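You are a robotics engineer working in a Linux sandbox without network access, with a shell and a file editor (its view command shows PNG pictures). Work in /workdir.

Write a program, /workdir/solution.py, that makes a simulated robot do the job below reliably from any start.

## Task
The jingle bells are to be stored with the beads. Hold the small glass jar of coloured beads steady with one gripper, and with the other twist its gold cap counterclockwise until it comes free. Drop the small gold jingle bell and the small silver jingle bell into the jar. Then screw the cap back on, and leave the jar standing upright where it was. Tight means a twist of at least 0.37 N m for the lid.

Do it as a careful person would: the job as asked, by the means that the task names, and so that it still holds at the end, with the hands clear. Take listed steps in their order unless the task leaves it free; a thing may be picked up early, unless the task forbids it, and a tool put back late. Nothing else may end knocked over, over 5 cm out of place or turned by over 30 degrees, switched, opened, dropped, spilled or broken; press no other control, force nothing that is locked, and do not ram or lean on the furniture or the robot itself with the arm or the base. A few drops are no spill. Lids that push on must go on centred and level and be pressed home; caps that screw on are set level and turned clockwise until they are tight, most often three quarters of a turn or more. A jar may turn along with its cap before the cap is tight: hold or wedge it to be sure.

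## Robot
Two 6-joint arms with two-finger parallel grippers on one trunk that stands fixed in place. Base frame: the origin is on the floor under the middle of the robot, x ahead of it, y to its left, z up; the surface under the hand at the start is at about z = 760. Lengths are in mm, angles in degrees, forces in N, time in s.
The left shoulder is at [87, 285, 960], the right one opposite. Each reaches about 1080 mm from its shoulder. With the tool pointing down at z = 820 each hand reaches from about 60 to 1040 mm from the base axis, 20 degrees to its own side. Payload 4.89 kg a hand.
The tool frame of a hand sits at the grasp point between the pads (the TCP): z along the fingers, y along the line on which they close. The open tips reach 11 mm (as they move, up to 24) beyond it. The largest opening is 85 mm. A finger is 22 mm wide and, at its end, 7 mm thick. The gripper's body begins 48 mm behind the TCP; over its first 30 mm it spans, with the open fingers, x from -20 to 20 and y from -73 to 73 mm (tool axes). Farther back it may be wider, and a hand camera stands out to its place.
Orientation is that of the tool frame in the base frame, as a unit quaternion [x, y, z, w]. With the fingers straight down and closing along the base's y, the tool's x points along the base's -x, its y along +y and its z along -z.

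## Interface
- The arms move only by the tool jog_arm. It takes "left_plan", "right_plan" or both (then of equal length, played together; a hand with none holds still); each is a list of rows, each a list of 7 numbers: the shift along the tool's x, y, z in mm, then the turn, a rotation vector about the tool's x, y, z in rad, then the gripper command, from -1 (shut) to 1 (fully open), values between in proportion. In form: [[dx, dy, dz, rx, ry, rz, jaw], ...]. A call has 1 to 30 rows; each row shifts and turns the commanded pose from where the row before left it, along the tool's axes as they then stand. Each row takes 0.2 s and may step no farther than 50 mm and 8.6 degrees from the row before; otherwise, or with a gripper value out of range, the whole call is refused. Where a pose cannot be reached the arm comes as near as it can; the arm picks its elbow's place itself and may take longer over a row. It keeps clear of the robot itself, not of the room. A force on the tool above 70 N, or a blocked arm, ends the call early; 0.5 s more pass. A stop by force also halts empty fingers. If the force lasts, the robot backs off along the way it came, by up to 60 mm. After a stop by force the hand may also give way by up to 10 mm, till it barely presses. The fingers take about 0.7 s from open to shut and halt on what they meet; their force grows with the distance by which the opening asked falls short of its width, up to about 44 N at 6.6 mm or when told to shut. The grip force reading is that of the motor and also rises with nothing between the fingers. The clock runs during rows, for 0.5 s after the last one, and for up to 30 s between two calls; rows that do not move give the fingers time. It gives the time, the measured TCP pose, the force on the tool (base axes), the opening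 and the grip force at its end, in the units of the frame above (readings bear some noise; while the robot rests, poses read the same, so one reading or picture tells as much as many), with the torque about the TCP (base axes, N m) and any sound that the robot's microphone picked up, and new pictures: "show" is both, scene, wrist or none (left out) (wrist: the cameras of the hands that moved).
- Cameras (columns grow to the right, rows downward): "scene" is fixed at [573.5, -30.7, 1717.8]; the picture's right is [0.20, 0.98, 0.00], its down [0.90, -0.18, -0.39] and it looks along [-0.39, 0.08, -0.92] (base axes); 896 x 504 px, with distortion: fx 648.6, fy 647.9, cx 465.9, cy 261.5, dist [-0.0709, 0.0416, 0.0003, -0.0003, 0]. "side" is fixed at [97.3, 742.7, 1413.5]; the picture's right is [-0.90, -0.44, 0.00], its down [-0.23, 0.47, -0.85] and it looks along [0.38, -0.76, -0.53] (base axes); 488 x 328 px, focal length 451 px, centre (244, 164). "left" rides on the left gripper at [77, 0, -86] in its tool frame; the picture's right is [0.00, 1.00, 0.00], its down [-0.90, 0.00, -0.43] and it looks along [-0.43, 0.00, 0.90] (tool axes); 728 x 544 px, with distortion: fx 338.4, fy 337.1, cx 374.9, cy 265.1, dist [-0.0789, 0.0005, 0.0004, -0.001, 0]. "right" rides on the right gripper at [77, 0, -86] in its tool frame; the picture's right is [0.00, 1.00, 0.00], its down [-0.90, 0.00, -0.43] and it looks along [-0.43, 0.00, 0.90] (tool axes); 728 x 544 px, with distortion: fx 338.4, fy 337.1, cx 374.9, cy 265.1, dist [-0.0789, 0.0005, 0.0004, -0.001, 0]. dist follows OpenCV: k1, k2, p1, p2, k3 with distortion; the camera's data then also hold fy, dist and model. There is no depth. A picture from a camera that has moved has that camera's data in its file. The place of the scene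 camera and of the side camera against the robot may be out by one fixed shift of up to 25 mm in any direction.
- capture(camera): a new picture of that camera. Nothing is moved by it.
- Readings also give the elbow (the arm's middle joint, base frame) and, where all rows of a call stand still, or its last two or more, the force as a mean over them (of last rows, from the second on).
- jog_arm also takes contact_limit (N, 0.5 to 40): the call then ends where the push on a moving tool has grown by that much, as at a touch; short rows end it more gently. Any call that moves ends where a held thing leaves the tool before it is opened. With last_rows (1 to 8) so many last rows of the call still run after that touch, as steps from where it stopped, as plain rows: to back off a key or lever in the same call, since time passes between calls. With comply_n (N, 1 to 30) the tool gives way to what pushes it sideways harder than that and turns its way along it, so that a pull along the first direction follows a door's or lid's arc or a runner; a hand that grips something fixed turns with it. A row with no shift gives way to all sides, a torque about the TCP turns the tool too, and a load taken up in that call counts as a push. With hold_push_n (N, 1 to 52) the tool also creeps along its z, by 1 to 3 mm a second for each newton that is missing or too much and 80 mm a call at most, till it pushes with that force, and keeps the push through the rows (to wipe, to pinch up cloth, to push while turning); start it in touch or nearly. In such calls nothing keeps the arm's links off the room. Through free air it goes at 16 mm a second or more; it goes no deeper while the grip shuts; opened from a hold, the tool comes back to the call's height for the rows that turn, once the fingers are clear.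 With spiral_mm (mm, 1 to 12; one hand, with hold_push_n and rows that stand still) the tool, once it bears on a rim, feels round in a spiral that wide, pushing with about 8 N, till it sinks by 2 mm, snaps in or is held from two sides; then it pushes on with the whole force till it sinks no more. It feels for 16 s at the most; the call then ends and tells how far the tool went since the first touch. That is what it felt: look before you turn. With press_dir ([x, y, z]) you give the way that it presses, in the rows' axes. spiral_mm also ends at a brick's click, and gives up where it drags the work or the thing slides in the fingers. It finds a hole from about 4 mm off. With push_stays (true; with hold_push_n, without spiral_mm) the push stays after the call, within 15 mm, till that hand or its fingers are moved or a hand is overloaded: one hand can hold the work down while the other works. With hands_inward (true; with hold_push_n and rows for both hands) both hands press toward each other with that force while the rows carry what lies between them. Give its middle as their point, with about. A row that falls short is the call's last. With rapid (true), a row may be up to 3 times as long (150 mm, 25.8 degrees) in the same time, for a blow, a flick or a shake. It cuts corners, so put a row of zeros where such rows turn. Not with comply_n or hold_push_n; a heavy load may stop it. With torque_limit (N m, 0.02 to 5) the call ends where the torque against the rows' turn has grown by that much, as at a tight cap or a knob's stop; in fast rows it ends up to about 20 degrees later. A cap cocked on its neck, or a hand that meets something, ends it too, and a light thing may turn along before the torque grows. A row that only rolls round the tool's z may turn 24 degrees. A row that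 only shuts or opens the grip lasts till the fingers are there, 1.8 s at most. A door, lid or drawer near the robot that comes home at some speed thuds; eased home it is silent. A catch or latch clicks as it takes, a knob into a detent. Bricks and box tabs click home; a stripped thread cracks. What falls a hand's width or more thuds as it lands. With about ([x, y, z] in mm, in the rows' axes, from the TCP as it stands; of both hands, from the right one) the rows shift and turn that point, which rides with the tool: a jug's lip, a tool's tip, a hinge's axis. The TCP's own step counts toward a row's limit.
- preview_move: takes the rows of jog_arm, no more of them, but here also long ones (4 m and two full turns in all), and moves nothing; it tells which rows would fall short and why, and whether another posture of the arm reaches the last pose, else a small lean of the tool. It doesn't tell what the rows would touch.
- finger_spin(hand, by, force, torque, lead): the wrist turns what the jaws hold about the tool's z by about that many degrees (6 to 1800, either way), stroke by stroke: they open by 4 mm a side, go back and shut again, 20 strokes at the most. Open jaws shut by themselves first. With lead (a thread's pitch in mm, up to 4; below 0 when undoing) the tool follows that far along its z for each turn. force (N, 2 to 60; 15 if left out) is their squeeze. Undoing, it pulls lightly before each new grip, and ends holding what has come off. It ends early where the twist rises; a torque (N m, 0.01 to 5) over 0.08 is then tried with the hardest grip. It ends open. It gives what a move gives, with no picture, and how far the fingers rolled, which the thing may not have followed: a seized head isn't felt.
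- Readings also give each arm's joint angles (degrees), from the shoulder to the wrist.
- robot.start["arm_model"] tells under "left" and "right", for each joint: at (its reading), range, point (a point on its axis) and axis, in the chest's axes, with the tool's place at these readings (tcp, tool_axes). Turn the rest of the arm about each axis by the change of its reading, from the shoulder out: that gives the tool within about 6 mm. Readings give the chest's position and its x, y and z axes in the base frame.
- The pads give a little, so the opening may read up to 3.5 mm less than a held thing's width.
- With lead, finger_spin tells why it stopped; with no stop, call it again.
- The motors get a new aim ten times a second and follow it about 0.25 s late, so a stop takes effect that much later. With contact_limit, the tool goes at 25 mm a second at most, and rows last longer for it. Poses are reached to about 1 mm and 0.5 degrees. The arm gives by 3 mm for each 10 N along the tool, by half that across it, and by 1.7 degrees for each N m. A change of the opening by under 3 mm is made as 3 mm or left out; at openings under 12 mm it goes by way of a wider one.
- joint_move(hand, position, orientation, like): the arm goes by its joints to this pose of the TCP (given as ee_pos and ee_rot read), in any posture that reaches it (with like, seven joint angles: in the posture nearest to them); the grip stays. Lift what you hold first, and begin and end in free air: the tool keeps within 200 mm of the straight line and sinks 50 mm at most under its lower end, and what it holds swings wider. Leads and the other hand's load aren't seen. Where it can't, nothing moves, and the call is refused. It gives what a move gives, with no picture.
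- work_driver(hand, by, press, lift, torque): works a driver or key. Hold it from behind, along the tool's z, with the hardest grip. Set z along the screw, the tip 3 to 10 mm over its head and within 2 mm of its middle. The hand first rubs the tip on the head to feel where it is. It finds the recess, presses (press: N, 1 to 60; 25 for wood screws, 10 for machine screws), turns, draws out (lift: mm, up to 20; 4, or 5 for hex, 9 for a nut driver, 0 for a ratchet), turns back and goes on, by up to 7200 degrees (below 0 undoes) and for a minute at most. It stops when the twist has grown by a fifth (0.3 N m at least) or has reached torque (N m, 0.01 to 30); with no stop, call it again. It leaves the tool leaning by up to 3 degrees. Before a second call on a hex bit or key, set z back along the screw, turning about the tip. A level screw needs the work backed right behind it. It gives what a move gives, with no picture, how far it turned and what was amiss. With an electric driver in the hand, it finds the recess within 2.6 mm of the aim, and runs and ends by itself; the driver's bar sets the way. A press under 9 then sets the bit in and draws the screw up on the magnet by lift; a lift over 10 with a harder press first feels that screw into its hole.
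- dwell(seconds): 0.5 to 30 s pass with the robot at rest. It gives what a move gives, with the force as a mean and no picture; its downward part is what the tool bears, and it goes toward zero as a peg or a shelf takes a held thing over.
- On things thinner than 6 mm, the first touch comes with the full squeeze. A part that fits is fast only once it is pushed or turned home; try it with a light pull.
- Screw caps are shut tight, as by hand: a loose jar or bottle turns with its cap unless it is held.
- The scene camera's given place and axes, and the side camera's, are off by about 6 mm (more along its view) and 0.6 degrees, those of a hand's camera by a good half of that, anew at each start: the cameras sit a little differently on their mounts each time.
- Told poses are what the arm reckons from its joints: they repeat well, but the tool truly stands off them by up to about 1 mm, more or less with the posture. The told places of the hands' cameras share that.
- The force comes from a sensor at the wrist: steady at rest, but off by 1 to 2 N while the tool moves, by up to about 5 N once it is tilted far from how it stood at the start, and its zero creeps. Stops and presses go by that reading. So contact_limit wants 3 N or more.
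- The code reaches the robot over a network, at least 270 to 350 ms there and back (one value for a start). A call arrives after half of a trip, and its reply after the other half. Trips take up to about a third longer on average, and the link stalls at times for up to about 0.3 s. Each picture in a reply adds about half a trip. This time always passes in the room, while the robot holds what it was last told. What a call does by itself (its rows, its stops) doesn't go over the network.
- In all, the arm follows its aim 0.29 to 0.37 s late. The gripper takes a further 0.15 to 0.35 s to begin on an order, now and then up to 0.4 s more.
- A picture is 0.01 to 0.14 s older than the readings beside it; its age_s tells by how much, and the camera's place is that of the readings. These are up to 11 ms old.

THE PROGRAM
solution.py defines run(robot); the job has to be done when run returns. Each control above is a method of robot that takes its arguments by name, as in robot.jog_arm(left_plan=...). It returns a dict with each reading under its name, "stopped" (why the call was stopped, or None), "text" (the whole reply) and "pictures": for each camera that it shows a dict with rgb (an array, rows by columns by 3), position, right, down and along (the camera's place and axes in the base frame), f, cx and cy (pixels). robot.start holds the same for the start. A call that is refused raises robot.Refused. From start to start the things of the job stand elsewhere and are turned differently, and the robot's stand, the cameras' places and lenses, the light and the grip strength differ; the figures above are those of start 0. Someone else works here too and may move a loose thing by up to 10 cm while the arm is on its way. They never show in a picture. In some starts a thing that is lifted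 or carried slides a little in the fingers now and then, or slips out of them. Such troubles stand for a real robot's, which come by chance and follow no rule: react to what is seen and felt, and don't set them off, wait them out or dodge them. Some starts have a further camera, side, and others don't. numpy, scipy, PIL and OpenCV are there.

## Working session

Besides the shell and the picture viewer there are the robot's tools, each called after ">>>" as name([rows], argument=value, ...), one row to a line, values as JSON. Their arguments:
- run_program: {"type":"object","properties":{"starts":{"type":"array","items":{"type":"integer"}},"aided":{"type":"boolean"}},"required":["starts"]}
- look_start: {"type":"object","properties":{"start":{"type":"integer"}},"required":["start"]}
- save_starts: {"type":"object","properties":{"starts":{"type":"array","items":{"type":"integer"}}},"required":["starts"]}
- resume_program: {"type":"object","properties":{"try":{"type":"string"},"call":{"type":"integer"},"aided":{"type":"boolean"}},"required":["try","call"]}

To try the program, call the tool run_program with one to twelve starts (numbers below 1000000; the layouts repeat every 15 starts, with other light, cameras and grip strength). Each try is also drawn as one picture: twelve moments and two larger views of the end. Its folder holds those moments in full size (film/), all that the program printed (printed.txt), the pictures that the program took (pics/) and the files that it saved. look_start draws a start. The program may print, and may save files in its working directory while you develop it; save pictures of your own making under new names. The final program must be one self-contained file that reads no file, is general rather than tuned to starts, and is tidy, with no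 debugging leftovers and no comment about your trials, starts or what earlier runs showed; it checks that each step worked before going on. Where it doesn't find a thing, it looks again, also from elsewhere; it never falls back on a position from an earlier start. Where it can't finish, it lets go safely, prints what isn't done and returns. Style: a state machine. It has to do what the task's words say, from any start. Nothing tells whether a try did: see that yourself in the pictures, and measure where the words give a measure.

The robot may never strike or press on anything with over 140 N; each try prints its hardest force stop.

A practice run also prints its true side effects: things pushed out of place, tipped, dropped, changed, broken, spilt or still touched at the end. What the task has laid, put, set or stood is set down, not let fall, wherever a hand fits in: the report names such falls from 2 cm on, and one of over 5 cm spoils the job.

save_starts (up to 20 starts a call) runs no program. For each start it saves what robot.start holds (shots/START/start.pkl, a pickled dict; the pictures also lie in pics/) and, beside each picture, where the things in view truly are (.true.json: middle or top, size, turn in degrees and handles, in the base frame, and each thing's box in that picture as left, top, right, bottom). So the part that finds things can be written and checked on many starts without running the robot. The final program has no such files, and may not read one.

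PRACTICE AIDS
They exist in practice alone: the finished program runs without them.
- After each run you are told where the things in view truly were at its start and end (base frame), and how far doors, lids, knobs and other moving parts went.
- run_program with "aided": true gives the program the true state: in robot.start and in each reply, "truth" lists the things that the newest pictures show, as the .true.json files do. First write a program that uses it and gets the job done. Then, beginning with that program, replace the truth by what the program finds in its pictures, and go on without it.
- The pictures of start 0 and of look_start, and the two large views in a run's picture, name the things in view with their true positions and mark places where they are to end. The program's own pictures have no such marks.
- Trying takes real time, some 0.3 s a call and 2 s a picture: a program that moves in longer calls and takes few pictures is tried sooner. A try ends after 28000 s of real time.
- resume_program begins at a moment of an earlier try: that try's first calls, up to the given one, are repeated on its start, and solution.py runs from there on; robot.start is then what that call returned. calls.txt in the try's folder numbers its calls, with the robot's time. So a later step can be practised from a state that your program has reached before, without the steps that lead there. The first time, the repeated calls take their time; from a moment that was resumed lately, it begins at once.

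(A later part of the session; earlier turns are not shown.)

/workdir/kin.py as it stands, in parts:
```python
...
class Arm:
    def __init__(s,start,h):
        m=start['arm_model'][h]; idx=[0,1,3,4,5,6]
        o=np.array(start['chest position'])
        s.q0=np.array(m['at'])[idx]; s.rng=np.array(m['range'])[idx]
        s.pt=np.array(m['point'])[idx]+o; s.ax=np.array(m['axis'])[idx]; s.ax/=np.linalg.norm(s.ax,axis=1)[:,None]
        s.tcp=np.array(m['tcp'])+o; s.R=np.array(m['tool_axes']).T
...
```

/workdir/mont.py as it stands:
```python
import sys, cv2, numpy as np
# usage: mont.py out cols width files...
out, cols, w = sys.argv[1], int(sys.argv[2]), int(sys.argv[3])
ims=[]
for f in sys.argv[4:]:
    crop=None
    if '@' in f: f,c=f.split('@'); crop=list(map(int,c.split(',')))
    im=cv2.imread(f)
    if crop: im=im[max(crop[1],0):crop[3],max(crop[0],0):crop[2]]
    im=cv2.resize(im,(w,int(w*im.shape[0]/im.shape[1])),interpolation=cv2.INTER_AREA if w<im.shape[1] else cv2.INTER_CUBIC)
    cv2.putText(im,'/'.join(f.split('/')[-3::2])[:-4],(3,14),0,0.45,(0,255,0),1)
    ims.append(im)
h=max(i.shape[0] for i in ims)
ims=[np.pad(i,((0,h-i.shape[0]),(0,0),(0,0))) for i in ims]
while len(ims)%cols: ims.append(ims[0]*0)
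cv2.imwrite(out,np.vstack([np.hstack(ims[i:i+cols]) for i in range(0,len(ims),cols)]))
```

```bash
cd /workdir; cat > xlib.py <<'EOF'
import numpy as np, pickle, time
from scipy.spatial.transform import Rotation as Rot

def pose(r, h):
    return np.array(r[h+'_ee_pos'], float), Rot.from_quat(r[h+'_ee_rot']).as_matrix()

def rows_to(p0, R0, p1, R1, jaw, step=40, ang=8):
    rv = Rot.from_matrix(R0.T@R1).as_rotvec()
    n = int(max(1, np.ceil(np.linalg.norm(p1-p0)/step), np.ceil(np.degrees(np.linalg.norm(rv))/ang)))
    rows=[]; R=R0
    for i in range(n):
        rows.append([*(R.T@(p1-p0)/n), *(rv/n), jaw]); R=R@Rot.from_rotvec(rv/n).as_matrix()
    return [[float(v) for v in r] for r in rows]

def frame(az, tilt):
    a,t=np.radians(az),np.radians(tilt)
    z=np.array([np.cos(a)*np.cos(t),np.sin(a)*np.cos(t),-np.sin(t)])
    x=np.array([np.cos(a)*np.sin(t),np.sin(a)*np.sin(t),np.cos(t)])
    return np.column_stack([x,np.cross(z,x),z])

class X:
    def __init__(s,robot): s.robot=robot; s.r=robot.start
    def rep(s,tag,h):
        r=s.r; p,R=pose(r,h)
        extra=[l for l in r['text'].split('\n') if not l.startswith(('left_','right_','time','chest','left joints','right joints'))]
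        tr={t['name']:(t['centre'],t['yaw'],t['tilt']) for t in r.get('truth',[]) if t['name'] in('lid','bead jar')}
        print(tag,h,'t',r['time'],p,'yaw %.1f'%np.degrees(np.arctan2(R[1,0],R[0,0])),'F',r[h+'_wrist_force'],'T',r[h+'_torque'],'gap',r[h+'_finger_gap'],r[h+'_finger_force'],r['stopped'],extra,tr)
    def go(s,h,p,R,jaw=1,show=None,step=40,ang=8,**k):
        rows=rows_to(*pose(s.r,h),np.array(p,float),R,jaw,step,ang)
        s.jog(h,rows,show,'GO',**k)
    def jog(s,h,rows,show=None,tag='JOG',**k):
        for i in range(0,len(rows),30):
            kw={h+'_plan':rows[i:i+30],**k}
            if show and i+30>=len(rows): kw['show']=show
            s.r=s.robot.jog_arm(**kw)
        s.rep(tag,h)
    def pv(s,h,p,R,jaw=1,**k):
        return s.robot.preview_move(**{h+'_plan':rows_to(*pose(s.r,h),np.array(p,float),R,jaw,**k)})['text']
EOF
cat xlib.py > solution.py; cat >> solution.py <<'EOF'
def run(robot):
    x=X(robot)
    x.go('right',[400,-150,1050],frame(180,90))
    x.go('left',[400,250,1050],frame(260,90))
    x.go('left',[400,100,1030],frame(260,-5),show='wrist')
    x.go('right',[400,-150,1050],frame(260,90),jaw=0.2)
    robot.capture(camera='left')
    x.go('right',[300,-150,1050],frame(220,90))
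    J=np.array([354,61,0.])
    R=frame(240,15)
    x.go('left',J+[0,0,900]-R[:,2]*120,R,show='wrist')
    x.go('left',J+[0,0,795]-R[:,2]*90,R,show='wrist')
    x.go('left',J+[0,0,795]-R[:,2]*4,R,show='wrist',step=15)
    x.jog('left',[[0,0,0,0,0,0,-1]],show='both')
    robot.capture(camera='side')
    x.go('right',J+[0,0,950],frame(240,90),show='wrist')
    for yaw in range(90,400,15):
        print(yaw, x.pv('right',J+[0,0,950],frame(240,90))[:0], end=' ')
        rows=rows_to(*pose(x.r,'right'),J+[0,0,950],frame(yaw,90),0.45,ang=20)+[[0,0,10,0,0,0,0.45]]*9+[[0,0,2,0,0,0,0.45]]
        print(len(rows),robot.preview_move(right_plan=rows)['text'])
EOF
```

```text
(no output)
```

>>> run_program(starts=[0], aided=true)

```text
start 0: the program ran to its end; ended at 43 s after 54 calls; force stops 0; side effects: bead jar is still touched; picture: runs/003_start0/film.png
truly, at the start (base frame, mm): bead jar middle [354.0, 61.0, 804.0], turned 30.0 degrees; jingle bell middle [337.0, 204.0, 770.0], turned 94.0 degrees; jingle bell middle [407.0, -121.0, 770.0], turned -121.0 degrees; ornament stand middle [572.0, -180.0, 864.0], turned 90.0 degrees; bead bowl middle [468.0, 0.0, 783.0], turned 90.0 degrees; pipe cleaner middle [603.0, 278.0, 763.0]; pipe cleaner middle [632.0, 277.0, 763.0]; gift box lid middle [720.0, -180.0, 769.0], turned 93.0 degrees; lid middle [354.0, 61.0, 844.0], turned 29.0 degrees; star ornament middle [536.0, -345.0, 762.0], turned 110.0 degrees; rubber stamp middle [720.0, -330.0, 799.0], turned 158.0 degrees; coiling dowel middle [685.0, 230.0, 765.0], turned 94.0 degrees
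truly, at the end (base frame, mm): bead jar middle [355.0, 60.0, 804.0], turned 30.0 degrees; jingle bell middle [337.0, 204.0, 770.0], turned 94.0 degrees; jingle bell middle [407.0, -121.0, 770.0], turned -121.0 degrees; lid middle [355.0, 60.0, 844.0], turned 30.0 degrees; bead bowl middle [468.0, 0.0, 783.0], turned 90.0 degrees; ornament stand middle [572.0, -180.0, 864.0], turned 90.0 degrees; pipe cleaner middle [603.0, 278.0, 763.0]; pipe cleaner middle [632.0, 277.0, 763.0]; coiling dowel middle [685.0, 230.0, 765.0], turned 94.0 degrees; mini pom-pom middle [758.0, 15.0, 771.0], turned 105.0 degrees; mini pom-pom middle [766.0, 30.0, 771.0], turned 126.0 degrees; mini pom-pom middle [777.0, 44.0, 771.0], turned 152.0 degrees; mini pom-pom middle [776.0, 11.0, 771.0], turned 110.0 degrees; mini pom-pom middle [783.0, 28.0, 771.0], turned 94.0 degrees; wooden base middle [770.0, 190.0, 765.0], turned 90.0 degrees; gift box lid middle [720.0, -180.0, 769.0], turned 93.0 degrees
 0.02] gap 85.1 0.2 None [] {'bead jar': ([354.0, 61.0, 804.0], 30.0, 0), 'lid': ([354.0, 61.0, 844.0], 29.0, 0)}
GO left t 4.8 [ 399.5  249.9 1049.5] yaw -100.0 F [0.2, 0.3, 0.1] T [-0.03, 0.04, -0.01] gap 85.1 0.1 None [] {'bead jar': ([354.0, 61.0, 804.0], 30.0, 0), 'lid': ([354.0, 61.0, 844.0], 29.0, 0)}
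GO left t 8.2 [ 400.8   99.8 1029.8] yaw 79.3 F [0.2, -0.1, -0.3] T [0.16, 0.14, 0.06] gap 85.1 0.1 None [] {'bead jar': ([354.0, 61.0, 804.0], 30.0, 0), 'lid': ([354.0, 61.0, 844.0], 29.0, 0)}
GO right t 11.7 [ 400.2 -150.1 1050.2] yaw -100.0 F [0.3, -0.3, 0.2] T [0.05, 0.02, 0.03] gap 51.2 0.1 None [] {'bead jar': ([354.0, 61.0, 804.0], 30.0, 0), 'lid': ([354.0, 61.0, 844.0], 29.0, 0)}
GO right t 14.5 [ 299.5 -150.  1049.8] yaw -140.2 F [0.6, 0.0, -0.1] T [-0.01, 0.08, 0.04] gap 85.1 0.1 None [] {'bead jar': ([354.0, 61.0, 804.0], 30.0, 0), 'lid': ([354.0, 61.0, 844.0], 29.0, 0)}
GO left t 16.3 [412.  161.3 931.5] yaw -119.7 F [0.4, -0.3, -0.1] T [0.16, 0.16, 0.03] gap 85.1 0.1 None [] {'bead jar': ([354.0, 61.0, 804.0], 30.0, 0), 'lid': ([354.0, 61.0, 844.0], 29.0, 0)}
GO left t 18.1 [397.8 136.2 818.4] yaw -120.4 F [0.8, 0.1, -0.2] T [0.13, 0.16, -0.01] gap 85.1 0.1 None [] {'bead jar': ([354.0, 61.0, 804.0], 30.0, 0), 'lid': ([354.0, 61.0, 844.0], 29.0, 0)}
GO left t 20.4 [356.3  63.8 795.3] yaw -119.2 F [0.3, 0.2, 0.0] T [0.13, 0.14, 0.08] gap 85.1 0.1 None [] {'bead jar': ([354.0, 61.0, 804.0], 30.0, 0), 'lid': ([354.0, 61.0, 844.0], 29.0, 0)}
JOG left t 23.0 [356.4  64.  795.2] yaw -119.3 F [0.6, 0.1, -0.1] T [0.12, 0.16, 0.02] gap 59.5 43.0 None [] {'bead jar': ([355.0, 60.0, 804.0], 30.0, 0), 'lid': ([355.0, 60.0, 844.0], 30.0, 0)}
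GO right t 26.2 [353.1  61.  948.9] yaw -120.1 F [-0.3, -0.3, -0.3] T [0.02, -0.07, 0.02] gap 85.1 0.0 None [] {'bead jar': ([355.0, 60.0, 804.0], 30.0, 0), 'lid': ([355.0, 60.0, 844.0], 30.0, 0)}
90  18 every row is in reach
105  17 every row is in reach
120  16 every row is in reach
135  16 every row is in reach
150  15 every row is in reach
165  14 every row is in reach
180  13 every row is in reach
195  13 every row is in reach
210  12 every row is in reach
225  11 every row is in reach
240  11 every row is in reach
255  11 every row is in reach
270  12 every row is in reach
285  13 every row is in reach
300  14 every row is in reach
315  14 every row is in reach
330  15 every row is in reach
345  16 every row is in reach
360  17 every row is in reach
375  17 every row is in reach
390  18 every row is in reach
```

```bash
cd /workdir; P=runs/003_start0/pics; ls $P/*.png; python3 mont.py tmp/a.png 2 728 $(ls $P/*.png | grep -v 000_)
```

```text
runs/003_start0/pics/000_left.png
runs/003_start0/pics/000_right.png
runs/003_start0/pics/000_scene.png
runs/003_start0/pics/000_side.png
runs/003_start0/pics/003_left.png
runs/003_start0/pics/006_left.png
runs/003_start0/pics/009_left.png
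runs/003_start0/pics/010_left.png
runs/003_start0/pics/011_left.png
runs/003_start0/pics/013_left.png
runs/003_start0/pics/013_scene.png
runs/003_start0/pics/014_side.png
runs/003_start0/pics/015_right.png
```

View /workdir/tmp/a.png

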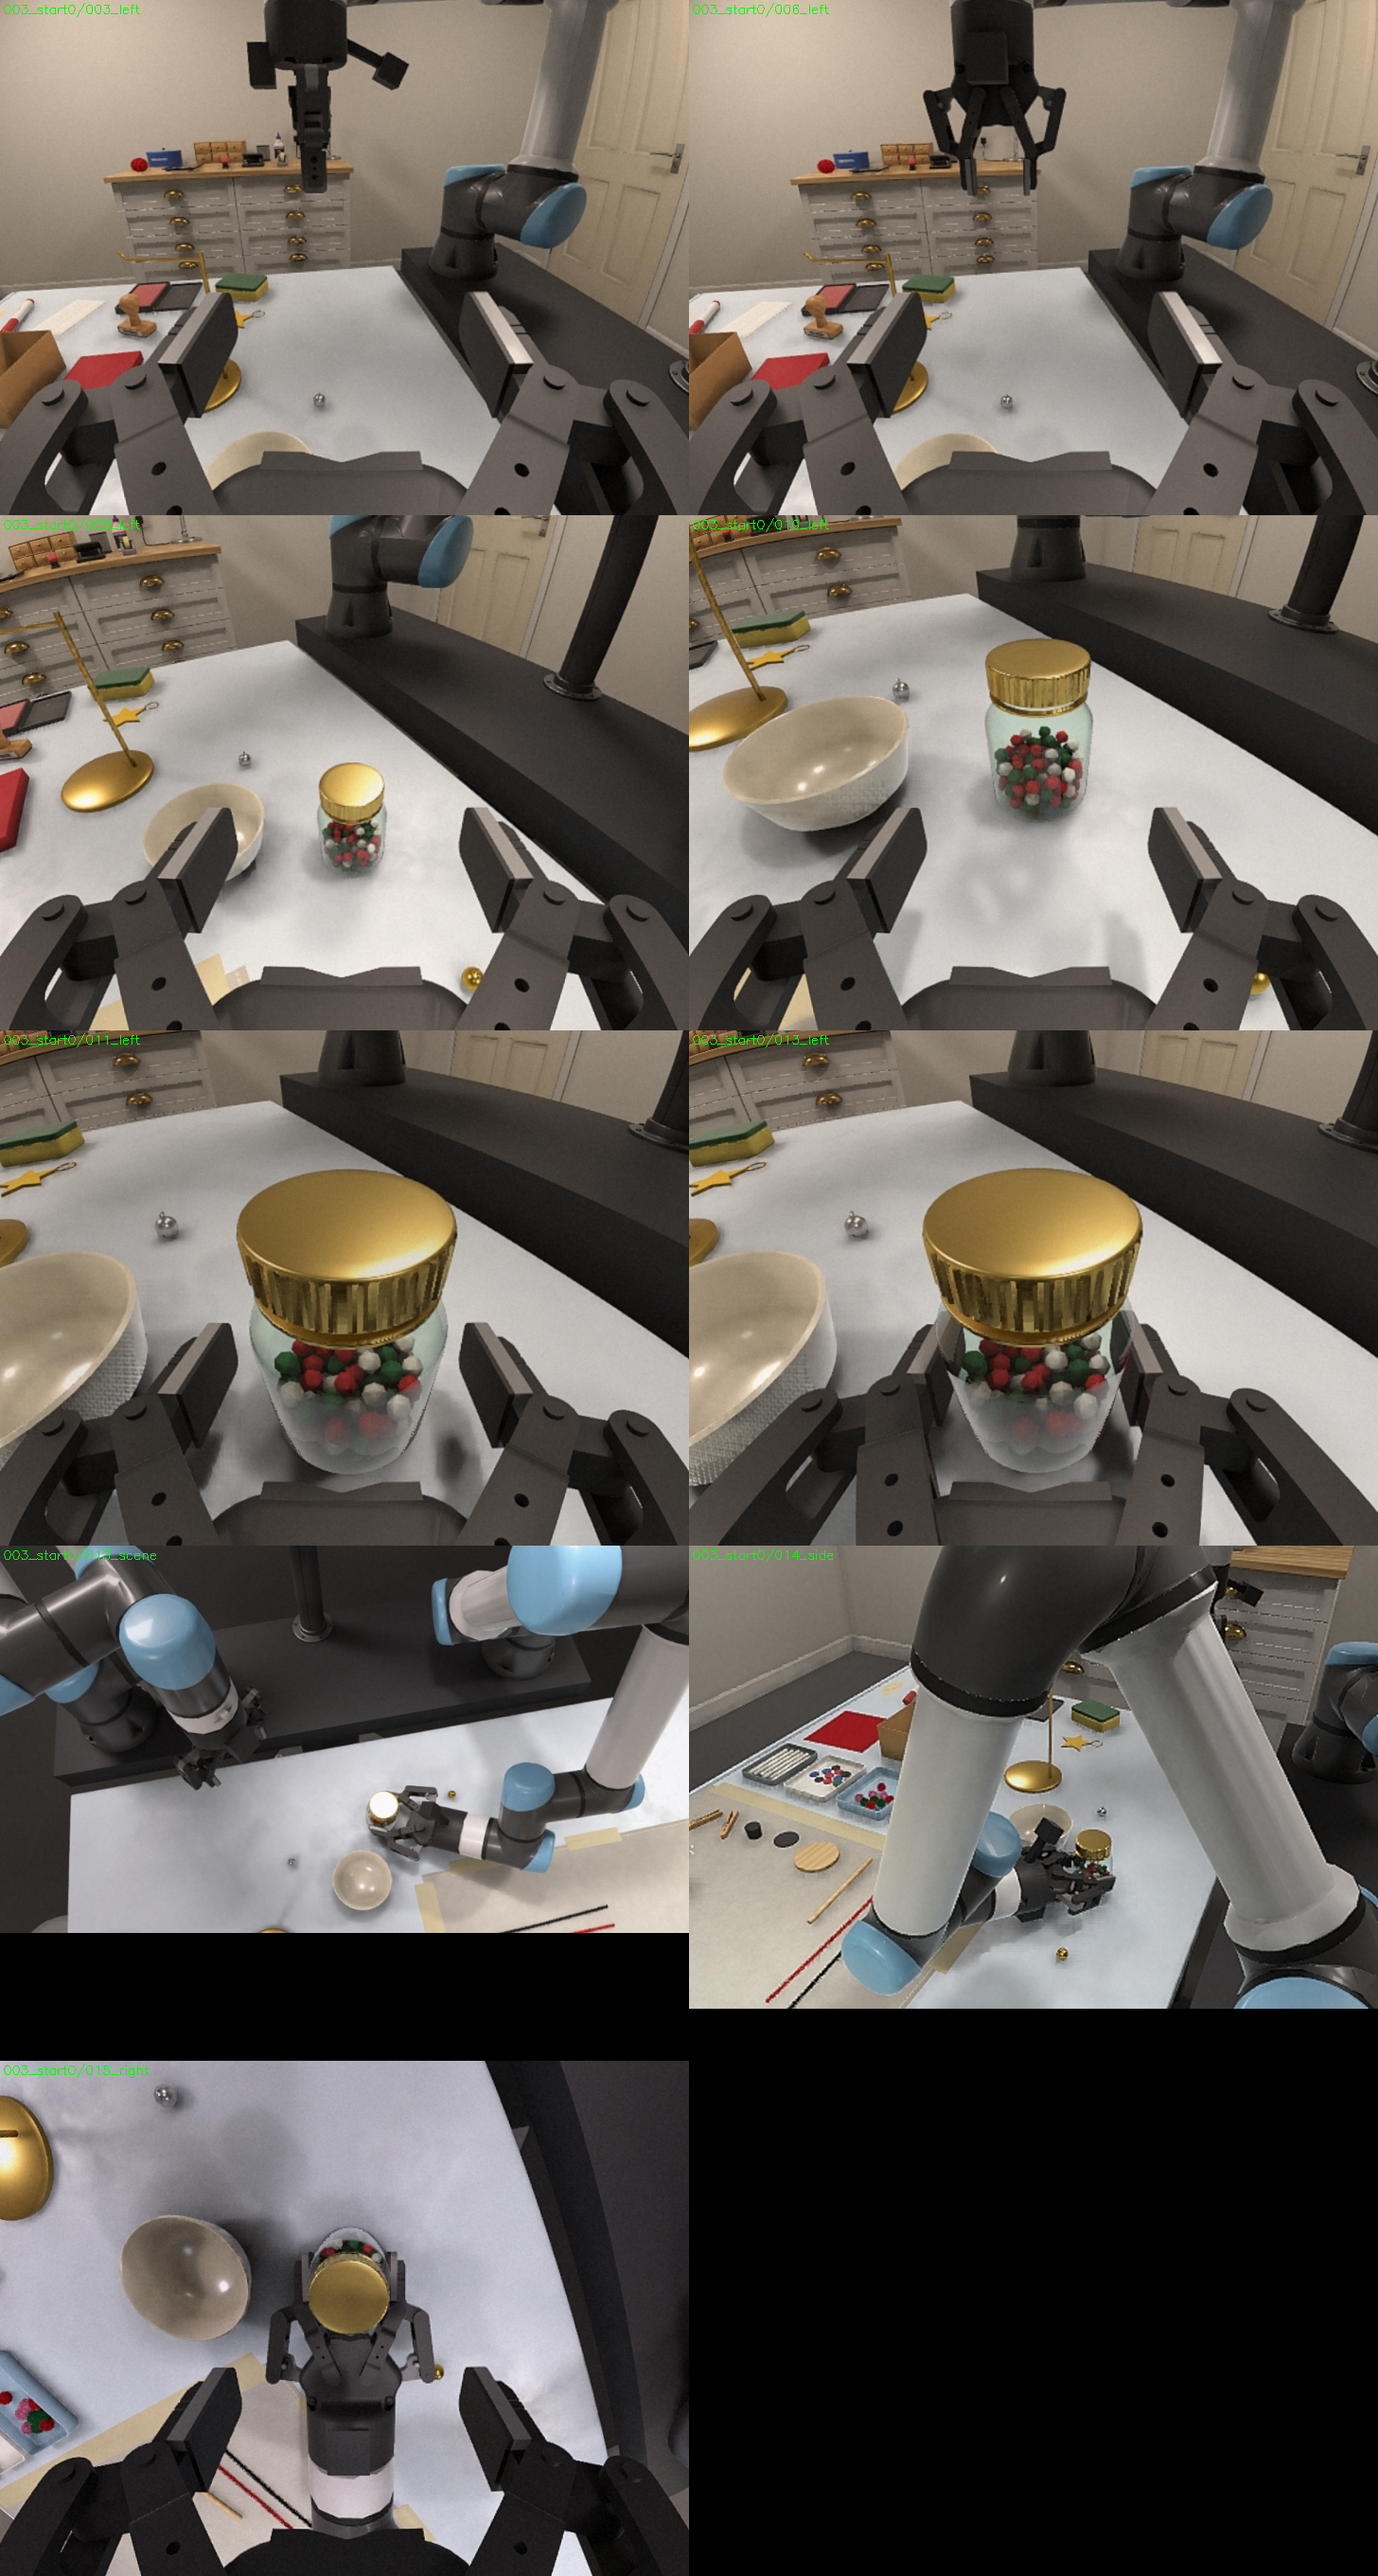

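```bash
cd /workdir; cat > cam.py <<'EOF'
import numpy as np, cv2, json
def load(f):
    c=json.load(open(f[:-4]+'.json')); c={k:(np.array(v,float) if isinstance(v,list) else v) for k,v in c.items()}
    c['rgb']=cv2.imread(f)[:,:,::-1].copy(); return c
def proj(c,P):
    P=np.asarray(P,float); d=P-c['position']; z=d@c['along']; x=d@c['right']/z; y=d@c['down']/z
    k1,k2,p1,p2,k3=c.get('dist',np.zeros(5)); r2=x*x+y*y; g=1+k1*r2+k2*r2**2+k3*r2**3
    u=x*g+2*p1*x*y+p2*(r2+2*x*x); v=y*g+p1*(r2+2*y*y)+2*p2*x*y
    return np.stack([c['f']*u+c['cx'],c.get('fy',c['f'])*v+c['cy']],-1)
def rect(c,o,ex,ey,xr,yr,s):
    xs=np.arange(xr[0],xr[1],1/s); ys=np.arange(yr[0],yr[1],1/s)
    P=np.array(o)+xs[None,:,None]*np.array(ex)+ys[:,None,None]*np.array(ey)
    uv=proj(c,P).astype(np.float32)
    return cv2.remap(c['rgb'],uv[...,0],uv[...,1],cv2.INTER_CUBIC)
def grid(im,xr,yr,s,step=20):
    im=im.copy(); ov=im.copy()
    for x in range(int(np.ceil(xr[0]/step)*step),xr[1],step):
        cv2.line(ov,(int((x-xr[0])*s),0),(int((x-xr[0])*s),im.shape[0]),(0,255,0),1); cv2.putText(im,str(x),(int((x-xr[0])*s),10),0,0.35,(255,255,0),1)
    for y in range(int(np.ceil(yr[0]/step)*step),yr[1],step):
        cv2.line(ov,(0,int((y-yr[0])*s)),(im.shape[1],int((y-yr[0])*s)),(0,255,0),1); cv2.putText(im,str(y),(0,int((y-yr[0])*s)),0,0.35,(255,255,0),1)
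    return cv2.addWeighted(im,0.75,ov,0.25,0)
EOF
python3 - <<'EOF'
from cam import *
from kin import frame
g=lambda im:(255*(im/255.)**0.55).astype(np.uint8)
c=load('runs/003_start0/pics/003_left.png'); R=frame(180,90)
a=grid(g(rect(c,[400,-150,1050],R[:,0],R[:,2],(-90,120),(-160,40),3)),(-90,120),(-160,40),3)
c=load('runs/003_start0/pics/006_left.png'); R=frame(260,90)
b=grid(g(rect(c,[400,-150,1050],-R[:,1],R[:,2],(-100,100),(-160,40),3)),(-100,100),(-160,40),3)
cv2.imwrite('tmp/a.png',np.hstack([a,b])[:,:,::-1])
EOF
```

```text
(no output)
```

View /workdir/tmp/a.png

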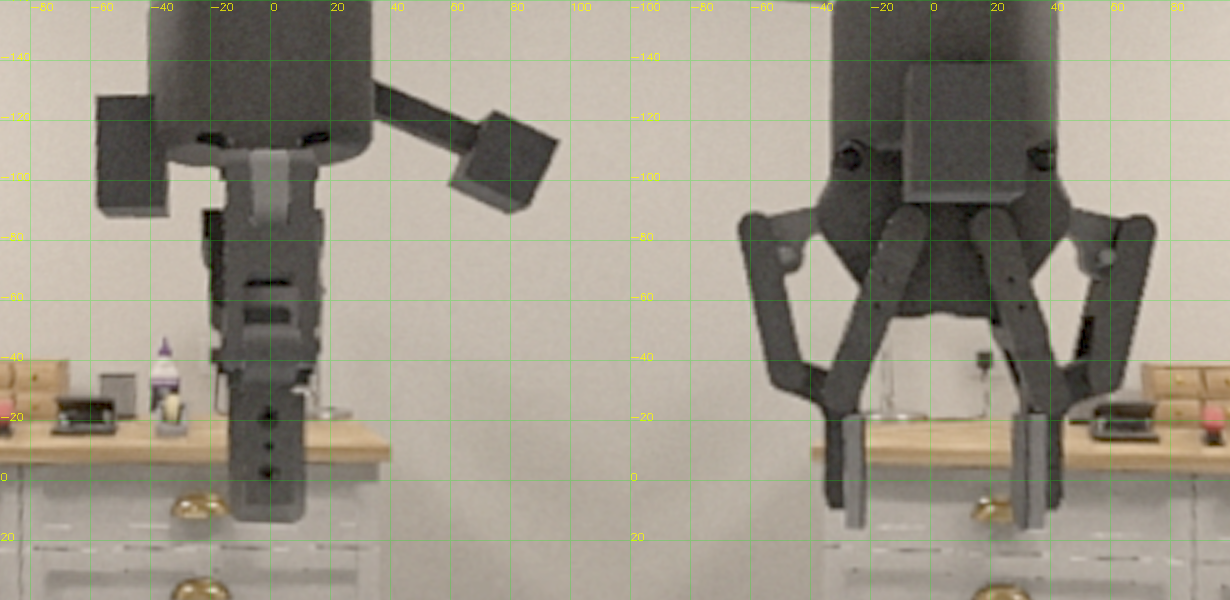

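```bash
cd /workdir
cat xlib.py > solution.py; cat >> solution.py <<'EOF'
def run(robot):
    x=X(robot)
    x.go('right',[300,-150,1050],frame(195,90))
    x.go('left',[420,250,1050],frame(240,90))
    J=np.array([354,61,0.])
    R=frame(240,20)
    x.go('left',J+[0,0,900]-R[:,2]*120,R)
    x.go('left',J+[0,0,797]-R[:,2]*90,R)
    x.go('left',J+[0,0,798]-R[:,2]*4,R,step=15)
    x.jog('left',[[0,0,0,0,0,0,-1]])
    x.go('right',J+[0,0,930],frame(195,90),jaw=0.6,show='wrist')
    x.go('right',J+[0,0,858],frame(195,90),jaw=0.6,step=10,contact_limit=8)
    x.jog('right',[[0,0,0,0,0,0,-1]])
    robot.capture(camera='left')
    for k in range(6):
        x.jog('right',[[0,0,0,0,0,-np.radians(2),-1]]+[[0,0,0,0,0,0,-1]]*2)
    for k in range(6):
        x.jog('right',[[0,0,0,0,0,-np.radians(6.5),-1]]*2)
    x.r['truth']=robot.capture(camera='left')['truth']; x.rep('CAP','right')
    for s in range(5):
        x.jog('right',[[0,0,0,0,0,0,0.45]])
        x.jog('right',[[0,0,0,0,0,np.radians(15),0.45]]*6)
        x.jog('right',[[0,0,0,0,0,0,-1]])
        for k in range(3):
            x.jog('right',[[0,0,-0.1,0,0,-np.radians(10),-1]]*3)
        x.r['truth']=robot.capture(camera='left')['truth']; x.rep('CAP','right')
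EOF
```

```text
(no output)
```

>>> run_program(starts=[0], aided=true)

```text
start 0: the program ran to its end; ended at 100 s after 58 calls; force stops 0; side effects: bead jar is still touched; bead jar/cap is still touched; picture: runs/004_start0/film.png
truly, at the start (base frame, mm): bead jar middle [354.0, 61.0, 804.0], turned 30.0 degrees; jingle bell middle [337.0, 204.0, 770.0], turned 94.0 degrees; jingle bell middle [407.0, -121.0, 770.0], turned -121.0 degrees; ornament stand middle [572.0, -180.0, 864.0], turned 90.0 degrees; bead bowl middle [468.0, 0.0, 783.0], turned 90.0 degrees; pipe cleaner middle [603.0, 278.0, 763.0]; pipe cleaner middle [632.0, 277.0, 763.0]; gift box lid middle [720.0, -180.0, 769.0], turned 93.0 degrees; lid middle [354.0, 61.0, 844.0], turned 29.0 degrees; star ornament middle [536.0, -345.0, 762.0], turned 110.0 degrees; rubber stamp middle [720.0, -330.0, 799.0], turned 158.0 degrees; coiling dowel middle [685.0, 230.0, 765.0], turned 94.0 degrees
truly, at the end (base frame, mm): bead jar middle [354.0, 61.0, 804.0], turned 29.0 degrees; jingle bell middle [337.0, 204.0, 770.0], turned 94.0 degrees; jingle bell middle [407.0, -121.0, 770.0], turned -121.0 degrees; lid middle [354.0, 61.0, 847.0], turned -151.0 degrees; bead bowl middle [468.0, 0.0, 783.0], turned 90.0 degrees; ornament stand middle [572.0, -180.0, 864.0], turned 90.0 degrees; pipe cleaner middle [603.0, 278.0, 763.0]; pipe cleaner middle [632.0, 277.0, 763.0]; coiling dowel middle [685.0, 230.0, 765.0], turned 94.0 degrees; mini pom-pom middle [766.0, 30.0, 771.0], turned 126.0 degrees; mini pom-pom middle [777.0, 44.0, 771.0], turned 152.0 degrees; wooden base middle [770.0, 190.0, 765.0], turned 90.0 degrees; pom-pom tray middle [790.0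, 5.0, 771.0], turned 90.0 degrees; gift box lid middle [720.0, -180.0, 769.0], turned 93.0 degrees; mini pom-pom middle [795.0, 41.0, 771.0], turned 148.0 degrees; mini pom-pom middle [797.0, -12.0, 771.0], turned 127.0 degrees
 [0.05, 0.0, 0.02] gap 62.1 0.1 None [] {'bead jar': ([354.0, 61.0, 804.0], 29.0, 0), 'lid': ([354.0, 61.0, 847.0], 29.0, 0)}
JOG right t 83.0 [354.8  60.9 861.1] yaw -164.9 F [-0.1, -0.6, -0.3] T [0.05, -0.02, 0.03] gap 50.9 43.7 None [] {'bead jar': ([354.0, 61.0, 804.0], 29.0, 0), 'lid': ([354.0, 61.0, 847.0], 29.0, 1)}
JOG right t 84.5 [354.8  60.9 861.1] yaw -134.7 F [-0.4, -0.5, -0.1] T [0.06, -0.08, 0.03] gap 50.9 43.3 None [] {'bead jar': ([354.0, 61.0, 804.0], 29.0, 0), 'lid': ([354.0, 61.0, 847.0], 59.0, 1)}
JOG right t 86.2 [354.6  61.  861.2] yaw -104.8 F [0.1, -0.9, 0.1] T [0.12, 0.03, 0.03] gap 50.9 43.9 None [] {'bead jar': ([354.0, 61.0, 804.0], 29.0, 0), 'lid': ([354.0, 61.0, 847.0], 89.0, 1)}
JOG right t 87.7 [354.5  61.1 861.3] yaw -75.0 F [-0.6, -0.2, 0.0] T [0.04, -0.05, 0.02] gap 50.9 43.1 None [] {'bead jar': ([354.0, 61.0, 804.0], 29.0, 0), 'lid': ([354.0, 61.0, 847.0], 119.0, 1)}
CAP right t 87.7 [354.5  61.1 861.3] yaw -75.0 F [-0.6, -0.2, 0.0] T [0.04, -0.05, 0.02] gap 50.9 43.1 None [] {'bead jar': ([354.0, 61.0, 804.0], 29.0, 0), 'lid': ([354.0, 61.0, 847.0], 119.0, 1)}
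JOG right t 89.9 [354.4  61.1 861.3] yaw -75.0 F [0.0, -0.4, 0.3] T [0.05, -0.04, 0.03] gap 61.6 0.1 None [] {'bead jar': ([354.0, 61.0, 804.0], 29.0, 0), 'lid': ([354.0, 61.0, 847.0], 119.0, 0)}
JOG right t 92.1 [354.7  61.1 861.6] yaw -164.9 F [-0.4, -0.9, 0.1] T [0.1, -0.07, 0.03] gap 61.6 0.0 None [] {'bead jar': ([354.0, 61.0, 804.0], 29.0, 0), 'lid': ([354.0, 61.0, 847.0], 119.0, 0)}
JOG right t 94.7 [354.7  61.1 861.8] yaw -164.9 F [-0.6, -0.8, 0.0] T [0.08, -0.1, 0.03] gap 49.9 43.2 None [] {'bead jar': ([354.0, 61.0, 804.0], 29.0, 0), 'lid': ([354.0, 61.0, 847.0], 119.0, 0)}
JOG right t 96.3 [354.6  61.1 861.8] yaw -135.0 F [0.3, -1.0, -0.4] T [0.13, 0.02, 0.04] gap 49.9 43.4 None [] {'bead jar': ([354.0, 61.0, 804.0], 29.0, 0), 'lid': ([354.0, 61.0, 847.0], 149.0, 0)}
JOG right t 97.9 [354.6  61.1 861.8] yaw -104.7 F [0.1, -0.4, -0.1] T [0.05, -0.01, 0.03] gap 49.9 43.5 None [] {'bead jar': ([354.0, 61.0, 804.0], 29.0, 0), 'lid': ([354.0, 61.0, 847.0], 179.0, 0)}
JOG right t 99.5 [354.5  61.1 862.1] yaw -74.7 F [0.1, -0.9, -0.8] T [0.13, 0.04, 0.02] gap 49.9 43.5 None [] {'bead jar': ([354.0, 61.0, 804.0], 29.0, 0), 'lid': ([354.0, 61.0, 847.0], -151.0, 0)}
CAP right t 99.5 [354.5  61.1 862.1] yaw -74.7 F [0.1, -0.9, -0.8] T [0.13, 0.04, 0.02] gap 49.9 43.5 None [] {'bead jar': ([354.0, 61.0, 804.0], 29.0, 0), 'lid': ([354.0, 61.0, 847.0], -151.0, 0)}
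```

```bash
cd /workdir; sed -e "s/{'bead jar': (\[/J/; s/'lid': (\[/L/; s/None \[\]//" runs/004_start0/printed.txt | cut -c1-190 | sed -n 5,50p; P=runs/004_start0/pics;  python3 mont.py tmp/a.png 4 400 $(ls $P/*_left.png | grep -v 000_ | sed 's/$/@150,0,600,420/') $(ls $P/*_right.png | grep -v 000_ | sed 's/$/@150,50,600,470/')
```

```text
GO left t 11.4 [355.8  64.6 799.3] yaw -119.3 F [0.4, 0.1, -0.3] T [0.1, 0.17, 0.05] gap 85.1 0.0  J354.0, 61.0, 804.0], 30.0, 0), L354.0, 61.0, 844.0], 29.0, 0)}
JOG left t 13.8 [356.1  64.8 799.4] yaw -119.5 F [0.6, -0.1, -0.2] T [0.13, 0.18, 0.01] gap 59.5 43.0  J354.0, 61.0, 804.0], 29.0, 0), L354.0, 61.0, 844.0], 29.0, 0)}
GO right t 16.3 [352.6  60.6 929.2] yaw -165.1 F [0.2, -0.4, 0.0] T [0.03, 0.0, 0.03] gap 68.5 0.1  J354.0, 61.0, 804.0], 29.0, 0), L354.0, 61.0, 844.0], 29.0, 0)}
GO right t 20.4 [354.8  60.7 858.5] yaw -164.7 F [0.2, 0.0, 0.3] T [-0.01, -0.03, 0.04] gap 68.5 0.0  J354.0, 61.0, 804.0], 29.0, 0), L354.0, 61.0, 844.0], 29.0, 0)}
JOG right t 22.8 [354.6  61.  858.4] yaw -164.8 F [-0.1, -0.1, 0.0] T [0.04, -0.03, 0.04] gap 50.9 43.2  J354.0, 61.0, 804.0], 29.0, 0), L354.0, 61.0, 844.0], 29.0, 0)}
JOG right t 25.1 [354.7  61.  858.4] yaw -163.9 F [-0.1, -0.1, -0.4] T [0.08, -0.06, -0.39] gap 50.9 44.0  J354.0, 61.0, 804.0], 30.0, 0), L354.0, 61.0, 844.0], 30.0, 0)}
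JOG right t 26.6 [354.9  61.1 858.4] yaw -162.1 F [-0.2, 0.5, -0.5] T [0.03, -0.03, -0.65] gap 50.9 44.1  J354.0, 61.0, 804.0], 31.0, 0), L354.0, 61.0, 844.0], 32.0, 0)}
JOG right t 28.2 [354.9  61.2 858.5] yaw -160.0 F [-1.1, 0.6, -0.3] T [-0.04, -0.09, -0.66] gap 50.9 43.5  J354.0, 61.0, 804.0], 31.0, 0), L354.0, 61.0, 844.0], 34.0, 0)}
JOG right t 29.8 [354.9  61.2 858.5] yaw -158.2 F [-0.8, 0.6, -0.4] T [-0.05, -0.04, -0.65] gap 50.9 43.9  J354.0, 61.0, 804.0], 31.0, 0), L354.0, 61.0, 844.0], 36.0, 0)}
JOG right t 31.4 [355.   61.3 858.3] yaw -156.3 F [-0.7, 0.3, -0.4] T [0.01, -0.03, -0.63] gap 50.9 43.8  J354.0, 61.0, 804.0], 31.0, 0), L354.0, 61.0, 844.0], 38.0, 0)}
JOG right t 33.0 [355.   61.3 858.3] yaw -153.8 F [-0.7, -0.2, -0.3] T [0.06, -0.05, -0.54] gap 50.9 43.7  J354.0, 61.0, 804.0], 30.0, 0), L354.0, 61.0, 844.0], 40.0, 0)}
JOG right t 34.3 [354.7  61.1 858.5] yaw -140.4 F [0.1, 2.1, 0.4] T [0.0, 0.03, -0.14] gap 50.9 43.9  J354.0, 61.0, 804.0], 30.0, 0), L354.0, 61.0, 844.0], 54.0, 0)}
JOG right t 35.7 [354.5  61.3 858.6] yaw -126.8 F [-0.2, 0.3, 2.1] T [0.06, 0.07, -0.03] gap 50.9 43.5  J354.0, 61.0, 804.0], 29.0, 0), L354.0, 61.0, 844.0], 67.0, 0)}
JOG right t 37.1 [354.4  61.2 859. ] yaw -114.0 F [-0.7, -0.1, 2.4] T [-0.05, 0.03, -0.03] gap 50.9 43.4  J354.0, 61.0, 804.0], 29.0, 0), L354.0, 61.0, 845.0], 80.0, 0)}
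JOG right t 38.5 [354.5  61.2 859.2] yaw -100.7 F [-2.7, 0.5, 3.3] T [0.09, 0.01, -0.03] gap 50.9 43.9  J354.0, 61.0, 804.0], 29.0, 0), L354.0, 61.0, 845.0], 93.0, 0)}
JOG right t 39.9 [354.4  61.2 859.3] yaw -87.9 F [-2.5, 0.8, 3.3] T [0.03, 0.05, -0.02] gap 50.9 43.5  J354.0, 61.0, 804.0], 29.0, 0), L354.0, 61.0, 845.0], 106.0, 0)}
JOG right t 41.3 [354.3  61.2 859.4] yaw -74.9 F [-3.3, 0.9, 3.3] T [0.0, -0.04, -0.02] gap 50.9 43.5  J354.0, 61.0, 804.0], 29.0, 0), L354.0, 61.0, 845.0], 119.0, 0)}
CAP right t 41.3 [354.3  61.2 859.4] yaw -74.9 F [-3.3, 0.9, 3.3] T [0.0, -0.04, -0.02] gap 50.9 43.5  J354.0, 61.0, 804.0], 29.0, 0), L354.0, 61.0, 845.0], 119.0, 0)}
JOG right t 43.9 [354.   61.3 859.5] yaw -74.9 F [-0.6, -0.4, 0.1] T [0.05, -0.09, 0.03] gap 61.6 0.2  J354.0, 61.0, 804.0], 29.0, 0), L354.0, 61.0, 845.0], 119.0, 0)}
JOG right t 46.1 [355.   61.  858.3] yaw -164.9 F [-0.8, 0.0, 0.5] T [-0.02, -0.12, 0.04] gap 61.6 0.1  J354.0, 61.0, 804.0], 29.0, 0), L354.0, 61.0, 845.0], 119.0, 0)}
JOG right t 48.5 [355.   61.1 858.5] yaw -164.7 F [-0.9, -0.4, 2.9] T [-0.03, -0.09, 0.04] gap 49.9 43.1  J354.0, 61.0, 804.0], 29.0, 0), L354.0, 61.0, 845.0], 119.0, 0)}
JOG right t 50.0 [354.9  61.2 859.1] yaw -134.7 F [-0.6, 1.0, 2.1] T [-0.06, 0.02, 0.0] gap 49.9 43.8  J354.0, 61.0, 804.0], 29.0, 0), L354.0, 61.0, 845.0], 149.0, 0)}
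JOG right t 51.6 [354.4  61.2 859.5] yaw -104.8 F [-0.7, 2.9, 2.4] T [0.03, -0.03, -0.03] gap 49.9 43.6  J354.0, 61.0, 804.0], 29.0, 0), L354.0, 60.0, 846.0], 179.0, 0)}
JOG right t 53.2 [354.   61.7 859.6] yaw -74.6 F [-1.1, 0.5, 3.2] T [0.06, -0.02, -0.02] gap 49.9 43.5  J354.0, 61.0, 804.0], 29.0, 0), L354.0, 61.0, 846.0], -151.0, 0)}
CAP right t 53.2 [354.   61.7 859.6] yaw -74.6 F [-1.1, 0.5, 3.2] T [0.06, -0.02, -0.02] gap 49.9 43.5  J354.0, 61.0, 804.0], 29.0, 0), L354.0, 61.0, 846.0], -151.0, 0)}
JOG right t 55.3 [354.6  60.4 859.1] yaw -75.0 F [-0.4, -0.7, 0.2] T [0.09, -0.07, 0.06] gap 62.1 0.1  J354.0, 61.0, 804.0], 29.0, 0), L354.0, 61.0, 846.0], -151.0, 0)}
JOG right t 57.5 [354.4  60.4 859.4] yaw -165.2 F [0.1, -0.8, -0.4] T [0.12, 0.02, 0.04] gap 62.1 0.0  J354.0, 61.0, 804.0], 29.0, 0), L354.0, 61.0, 846.0], -151.0, 0)}
JOG right t 60.0 [354.6  60.9 859.5] yaw -164.9 F [-0.2, -0.1, 0.1] T [0.03, -0.01, 0.03] gap 50.9 44.0  J354.0, 61.0, 804.0], 29.0, 0), L354.0, 61.0, 846.0], -151.0, 0)}
JOG right t 61.5 [354.4  61.2 860. ] yaw -134.9 F [-0.9, 0.5, 0.8] T [-0.03, -0.08, -0.01] gap 50.9 44.6  J354.0, 61.0, 804.0], 29.0, 0), L354.0, 61.0, 846.0], -121.0, 0)}
JOG right t 63.1 [354.2  61.4 860.3] yaw -105.0 F [-0.7, 0.1, 0.0] T [0.05, -0.09, -0.01] gap 50.9 43.9  J354.0, 61.0, 804.0], 29.0, 0), L354.0, 61.0, 847.0], -91.0, 0)}
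JOG right t 64.8 [354.3  61.3 860.7] yaw -74.7 F [-2.8, 0.8, 0.5] T [0.06, 0.01, -0.02] gap 50.9 44.1  J354.0, 61.0, 804.0], 29.0, 0), L354.0, 61.0, 847.0], -61.0, 0)}
CAP right t 64.8 [354.3  61.3 860.7] yaw -74.7 F [-2.8, 0.8, 0.5] T [0.06, 0.01, -0.02] gap 50.9 44.1  J354.0, 61.0, 804.0], 29.0, 0), L354.0, 61.0, 847.0], -61.0, 0)}
JOG right t 67.1 [354.5  61.1 859.9] yaw -74.7 F [-0.1, -0.8, -0.3] T [0.11, -0.04, 0.03] gap 61.6 0.1  J354.0, 61.0, 804.0], 29.0, 0), L354.0, 61.0, 847.0], -61.0, 0)}
JOG right t 69.3 [354.4  61.2 859.9] yaw -164.9 F [0.0, -0.4, -0.1] T [0.05, -0.01, 0.03] gap 61.6 0.0  J354.0, 61.0, 804.0], 29.0, 0), L354.0, 61.0, 847.0], -61.0, 0)}
JOG right t 71.7 [354.5  61.1 860.2] yaw -164.8 F [0.2, -0.5, 0.0] T [0.03, 0.03, 0.02] gap 49.9 43.1  J354.0, 61.0, 804.0], 29.0, 0), L354.0, 61.0, 847.0], -61.0, 0)}
JOG right t 73.2 [354.5  61.1 860.2] yaw -134.8 F [-0.3, -0.5, 0.1] T [0.06, -0.05, 0.03] gap 49.9 43.1  J354.0, 61.0, 804.0], 29.0, 0), L354.0, 61.0, 847.0], -31.0, 0)}
JOG right t 74.8 [354.5  61.2 860.2] yaw -104.8 F [-0.3, -0.6, -0.2] T [0.11, -0.05, 0.03] gap 49.9 43.2  J354.0, 61.0, 804.0], 29.0, 0), L354.0, 61.0, 847.0], -1.0, 0)}
JOG right t 76.4 [354.7  60.7 861. ] yaw -74.7 F [-1.6, 0.0, -0.2] T [0.19, 0.04, 0.02] gap 49.9 43.4  J354.0, 61.0, 804.0], 29.0, 0), L355.0, 60.0, 848.0], 29.0, 0)}
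CAP right t 76.4 [354.7  60.7 861. ] yaw -74.7 F [-1.6, 0.0, -0.2] T [0.19, 0.04, 0.02] gap 49.9 43.4  J354.0, 61.0, 804.0], 29.0, 0), L354.0, 61.0, 848.0], 29.0, 0)}
JOG right t 78.5 [354.6  61.  860.9] yaw -74.8 F [0.4, -0.9, -0.2] T [0.14, 0.03, 0.02] gap 62.1 0.1  J354.0, 61.0, 804.0], 29.0, 0), L354.0, 61.0, 847.0], 29.0, 0)}
JOG right t 80.7 [354.8  60.9 861. ] yaw -165.2 F [0.0, -0.5, -0.2] T [0.05, 0.0, 0.02] gap 62.1 0.1  J354.0, 61.0, 804.0], 29.0, 0), L354.0, 61.0, 847.0], 29.0, 0)}
JOG right t 83.0 [354.8  60.9 861.1] yaw -164.9 F [-0.1, -0.6, -0.3] T [0.05, -0.02, 0.03] gap 50.9 43.7  J354.0, 61.0, 804.0], 29.0, 0), L354.0, 61.0, 847.0], 29.0, 1)}
JOG right t 84.5 [354.8  60.9 861.1] yaw -134.7 F [-0.4, -0.5, -0.1] T [0.06, -0.08, 0.03] gap 50.9 43.3  J354.0, 61.0, 804.0], 29.0, 0), L354.0, 61.0, 847.0], 59.0, 1)}
JOG right t 86.2 [354.6  61.  861.2] yaw -104.8 F [0.1, -0.9, 0.1] T [0.12, 0.03, 0.03] gap 50.9 43.9  J354.0, 61.0, 804.0], 29.0, 0), L354.0, 61.0, 847.0], 89.0, 1)}
JOG right t 87.7 [354.5  61.1 861.3] yaw -75.0 F [-0.6, -0.2, 0.0] T [0.04, -0.05, 0.02] gap 50.9 43.1  J354.0, 61.0, 804.0], 29.0, 0), L354.0, 61.0, 847.0], 119.0, 1)}
CAP right t 87.7 [354.5  61.1 861.3] yaw -75.0 F [-0.6, -0.2, 0.0] T [0.04, -0.05, 0.02] gap 50.9 43.1  J354.0, 61.0, 804.0], 29.0, 0), L354.0, 61.0, 847.0], 119.0, 1)}
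```

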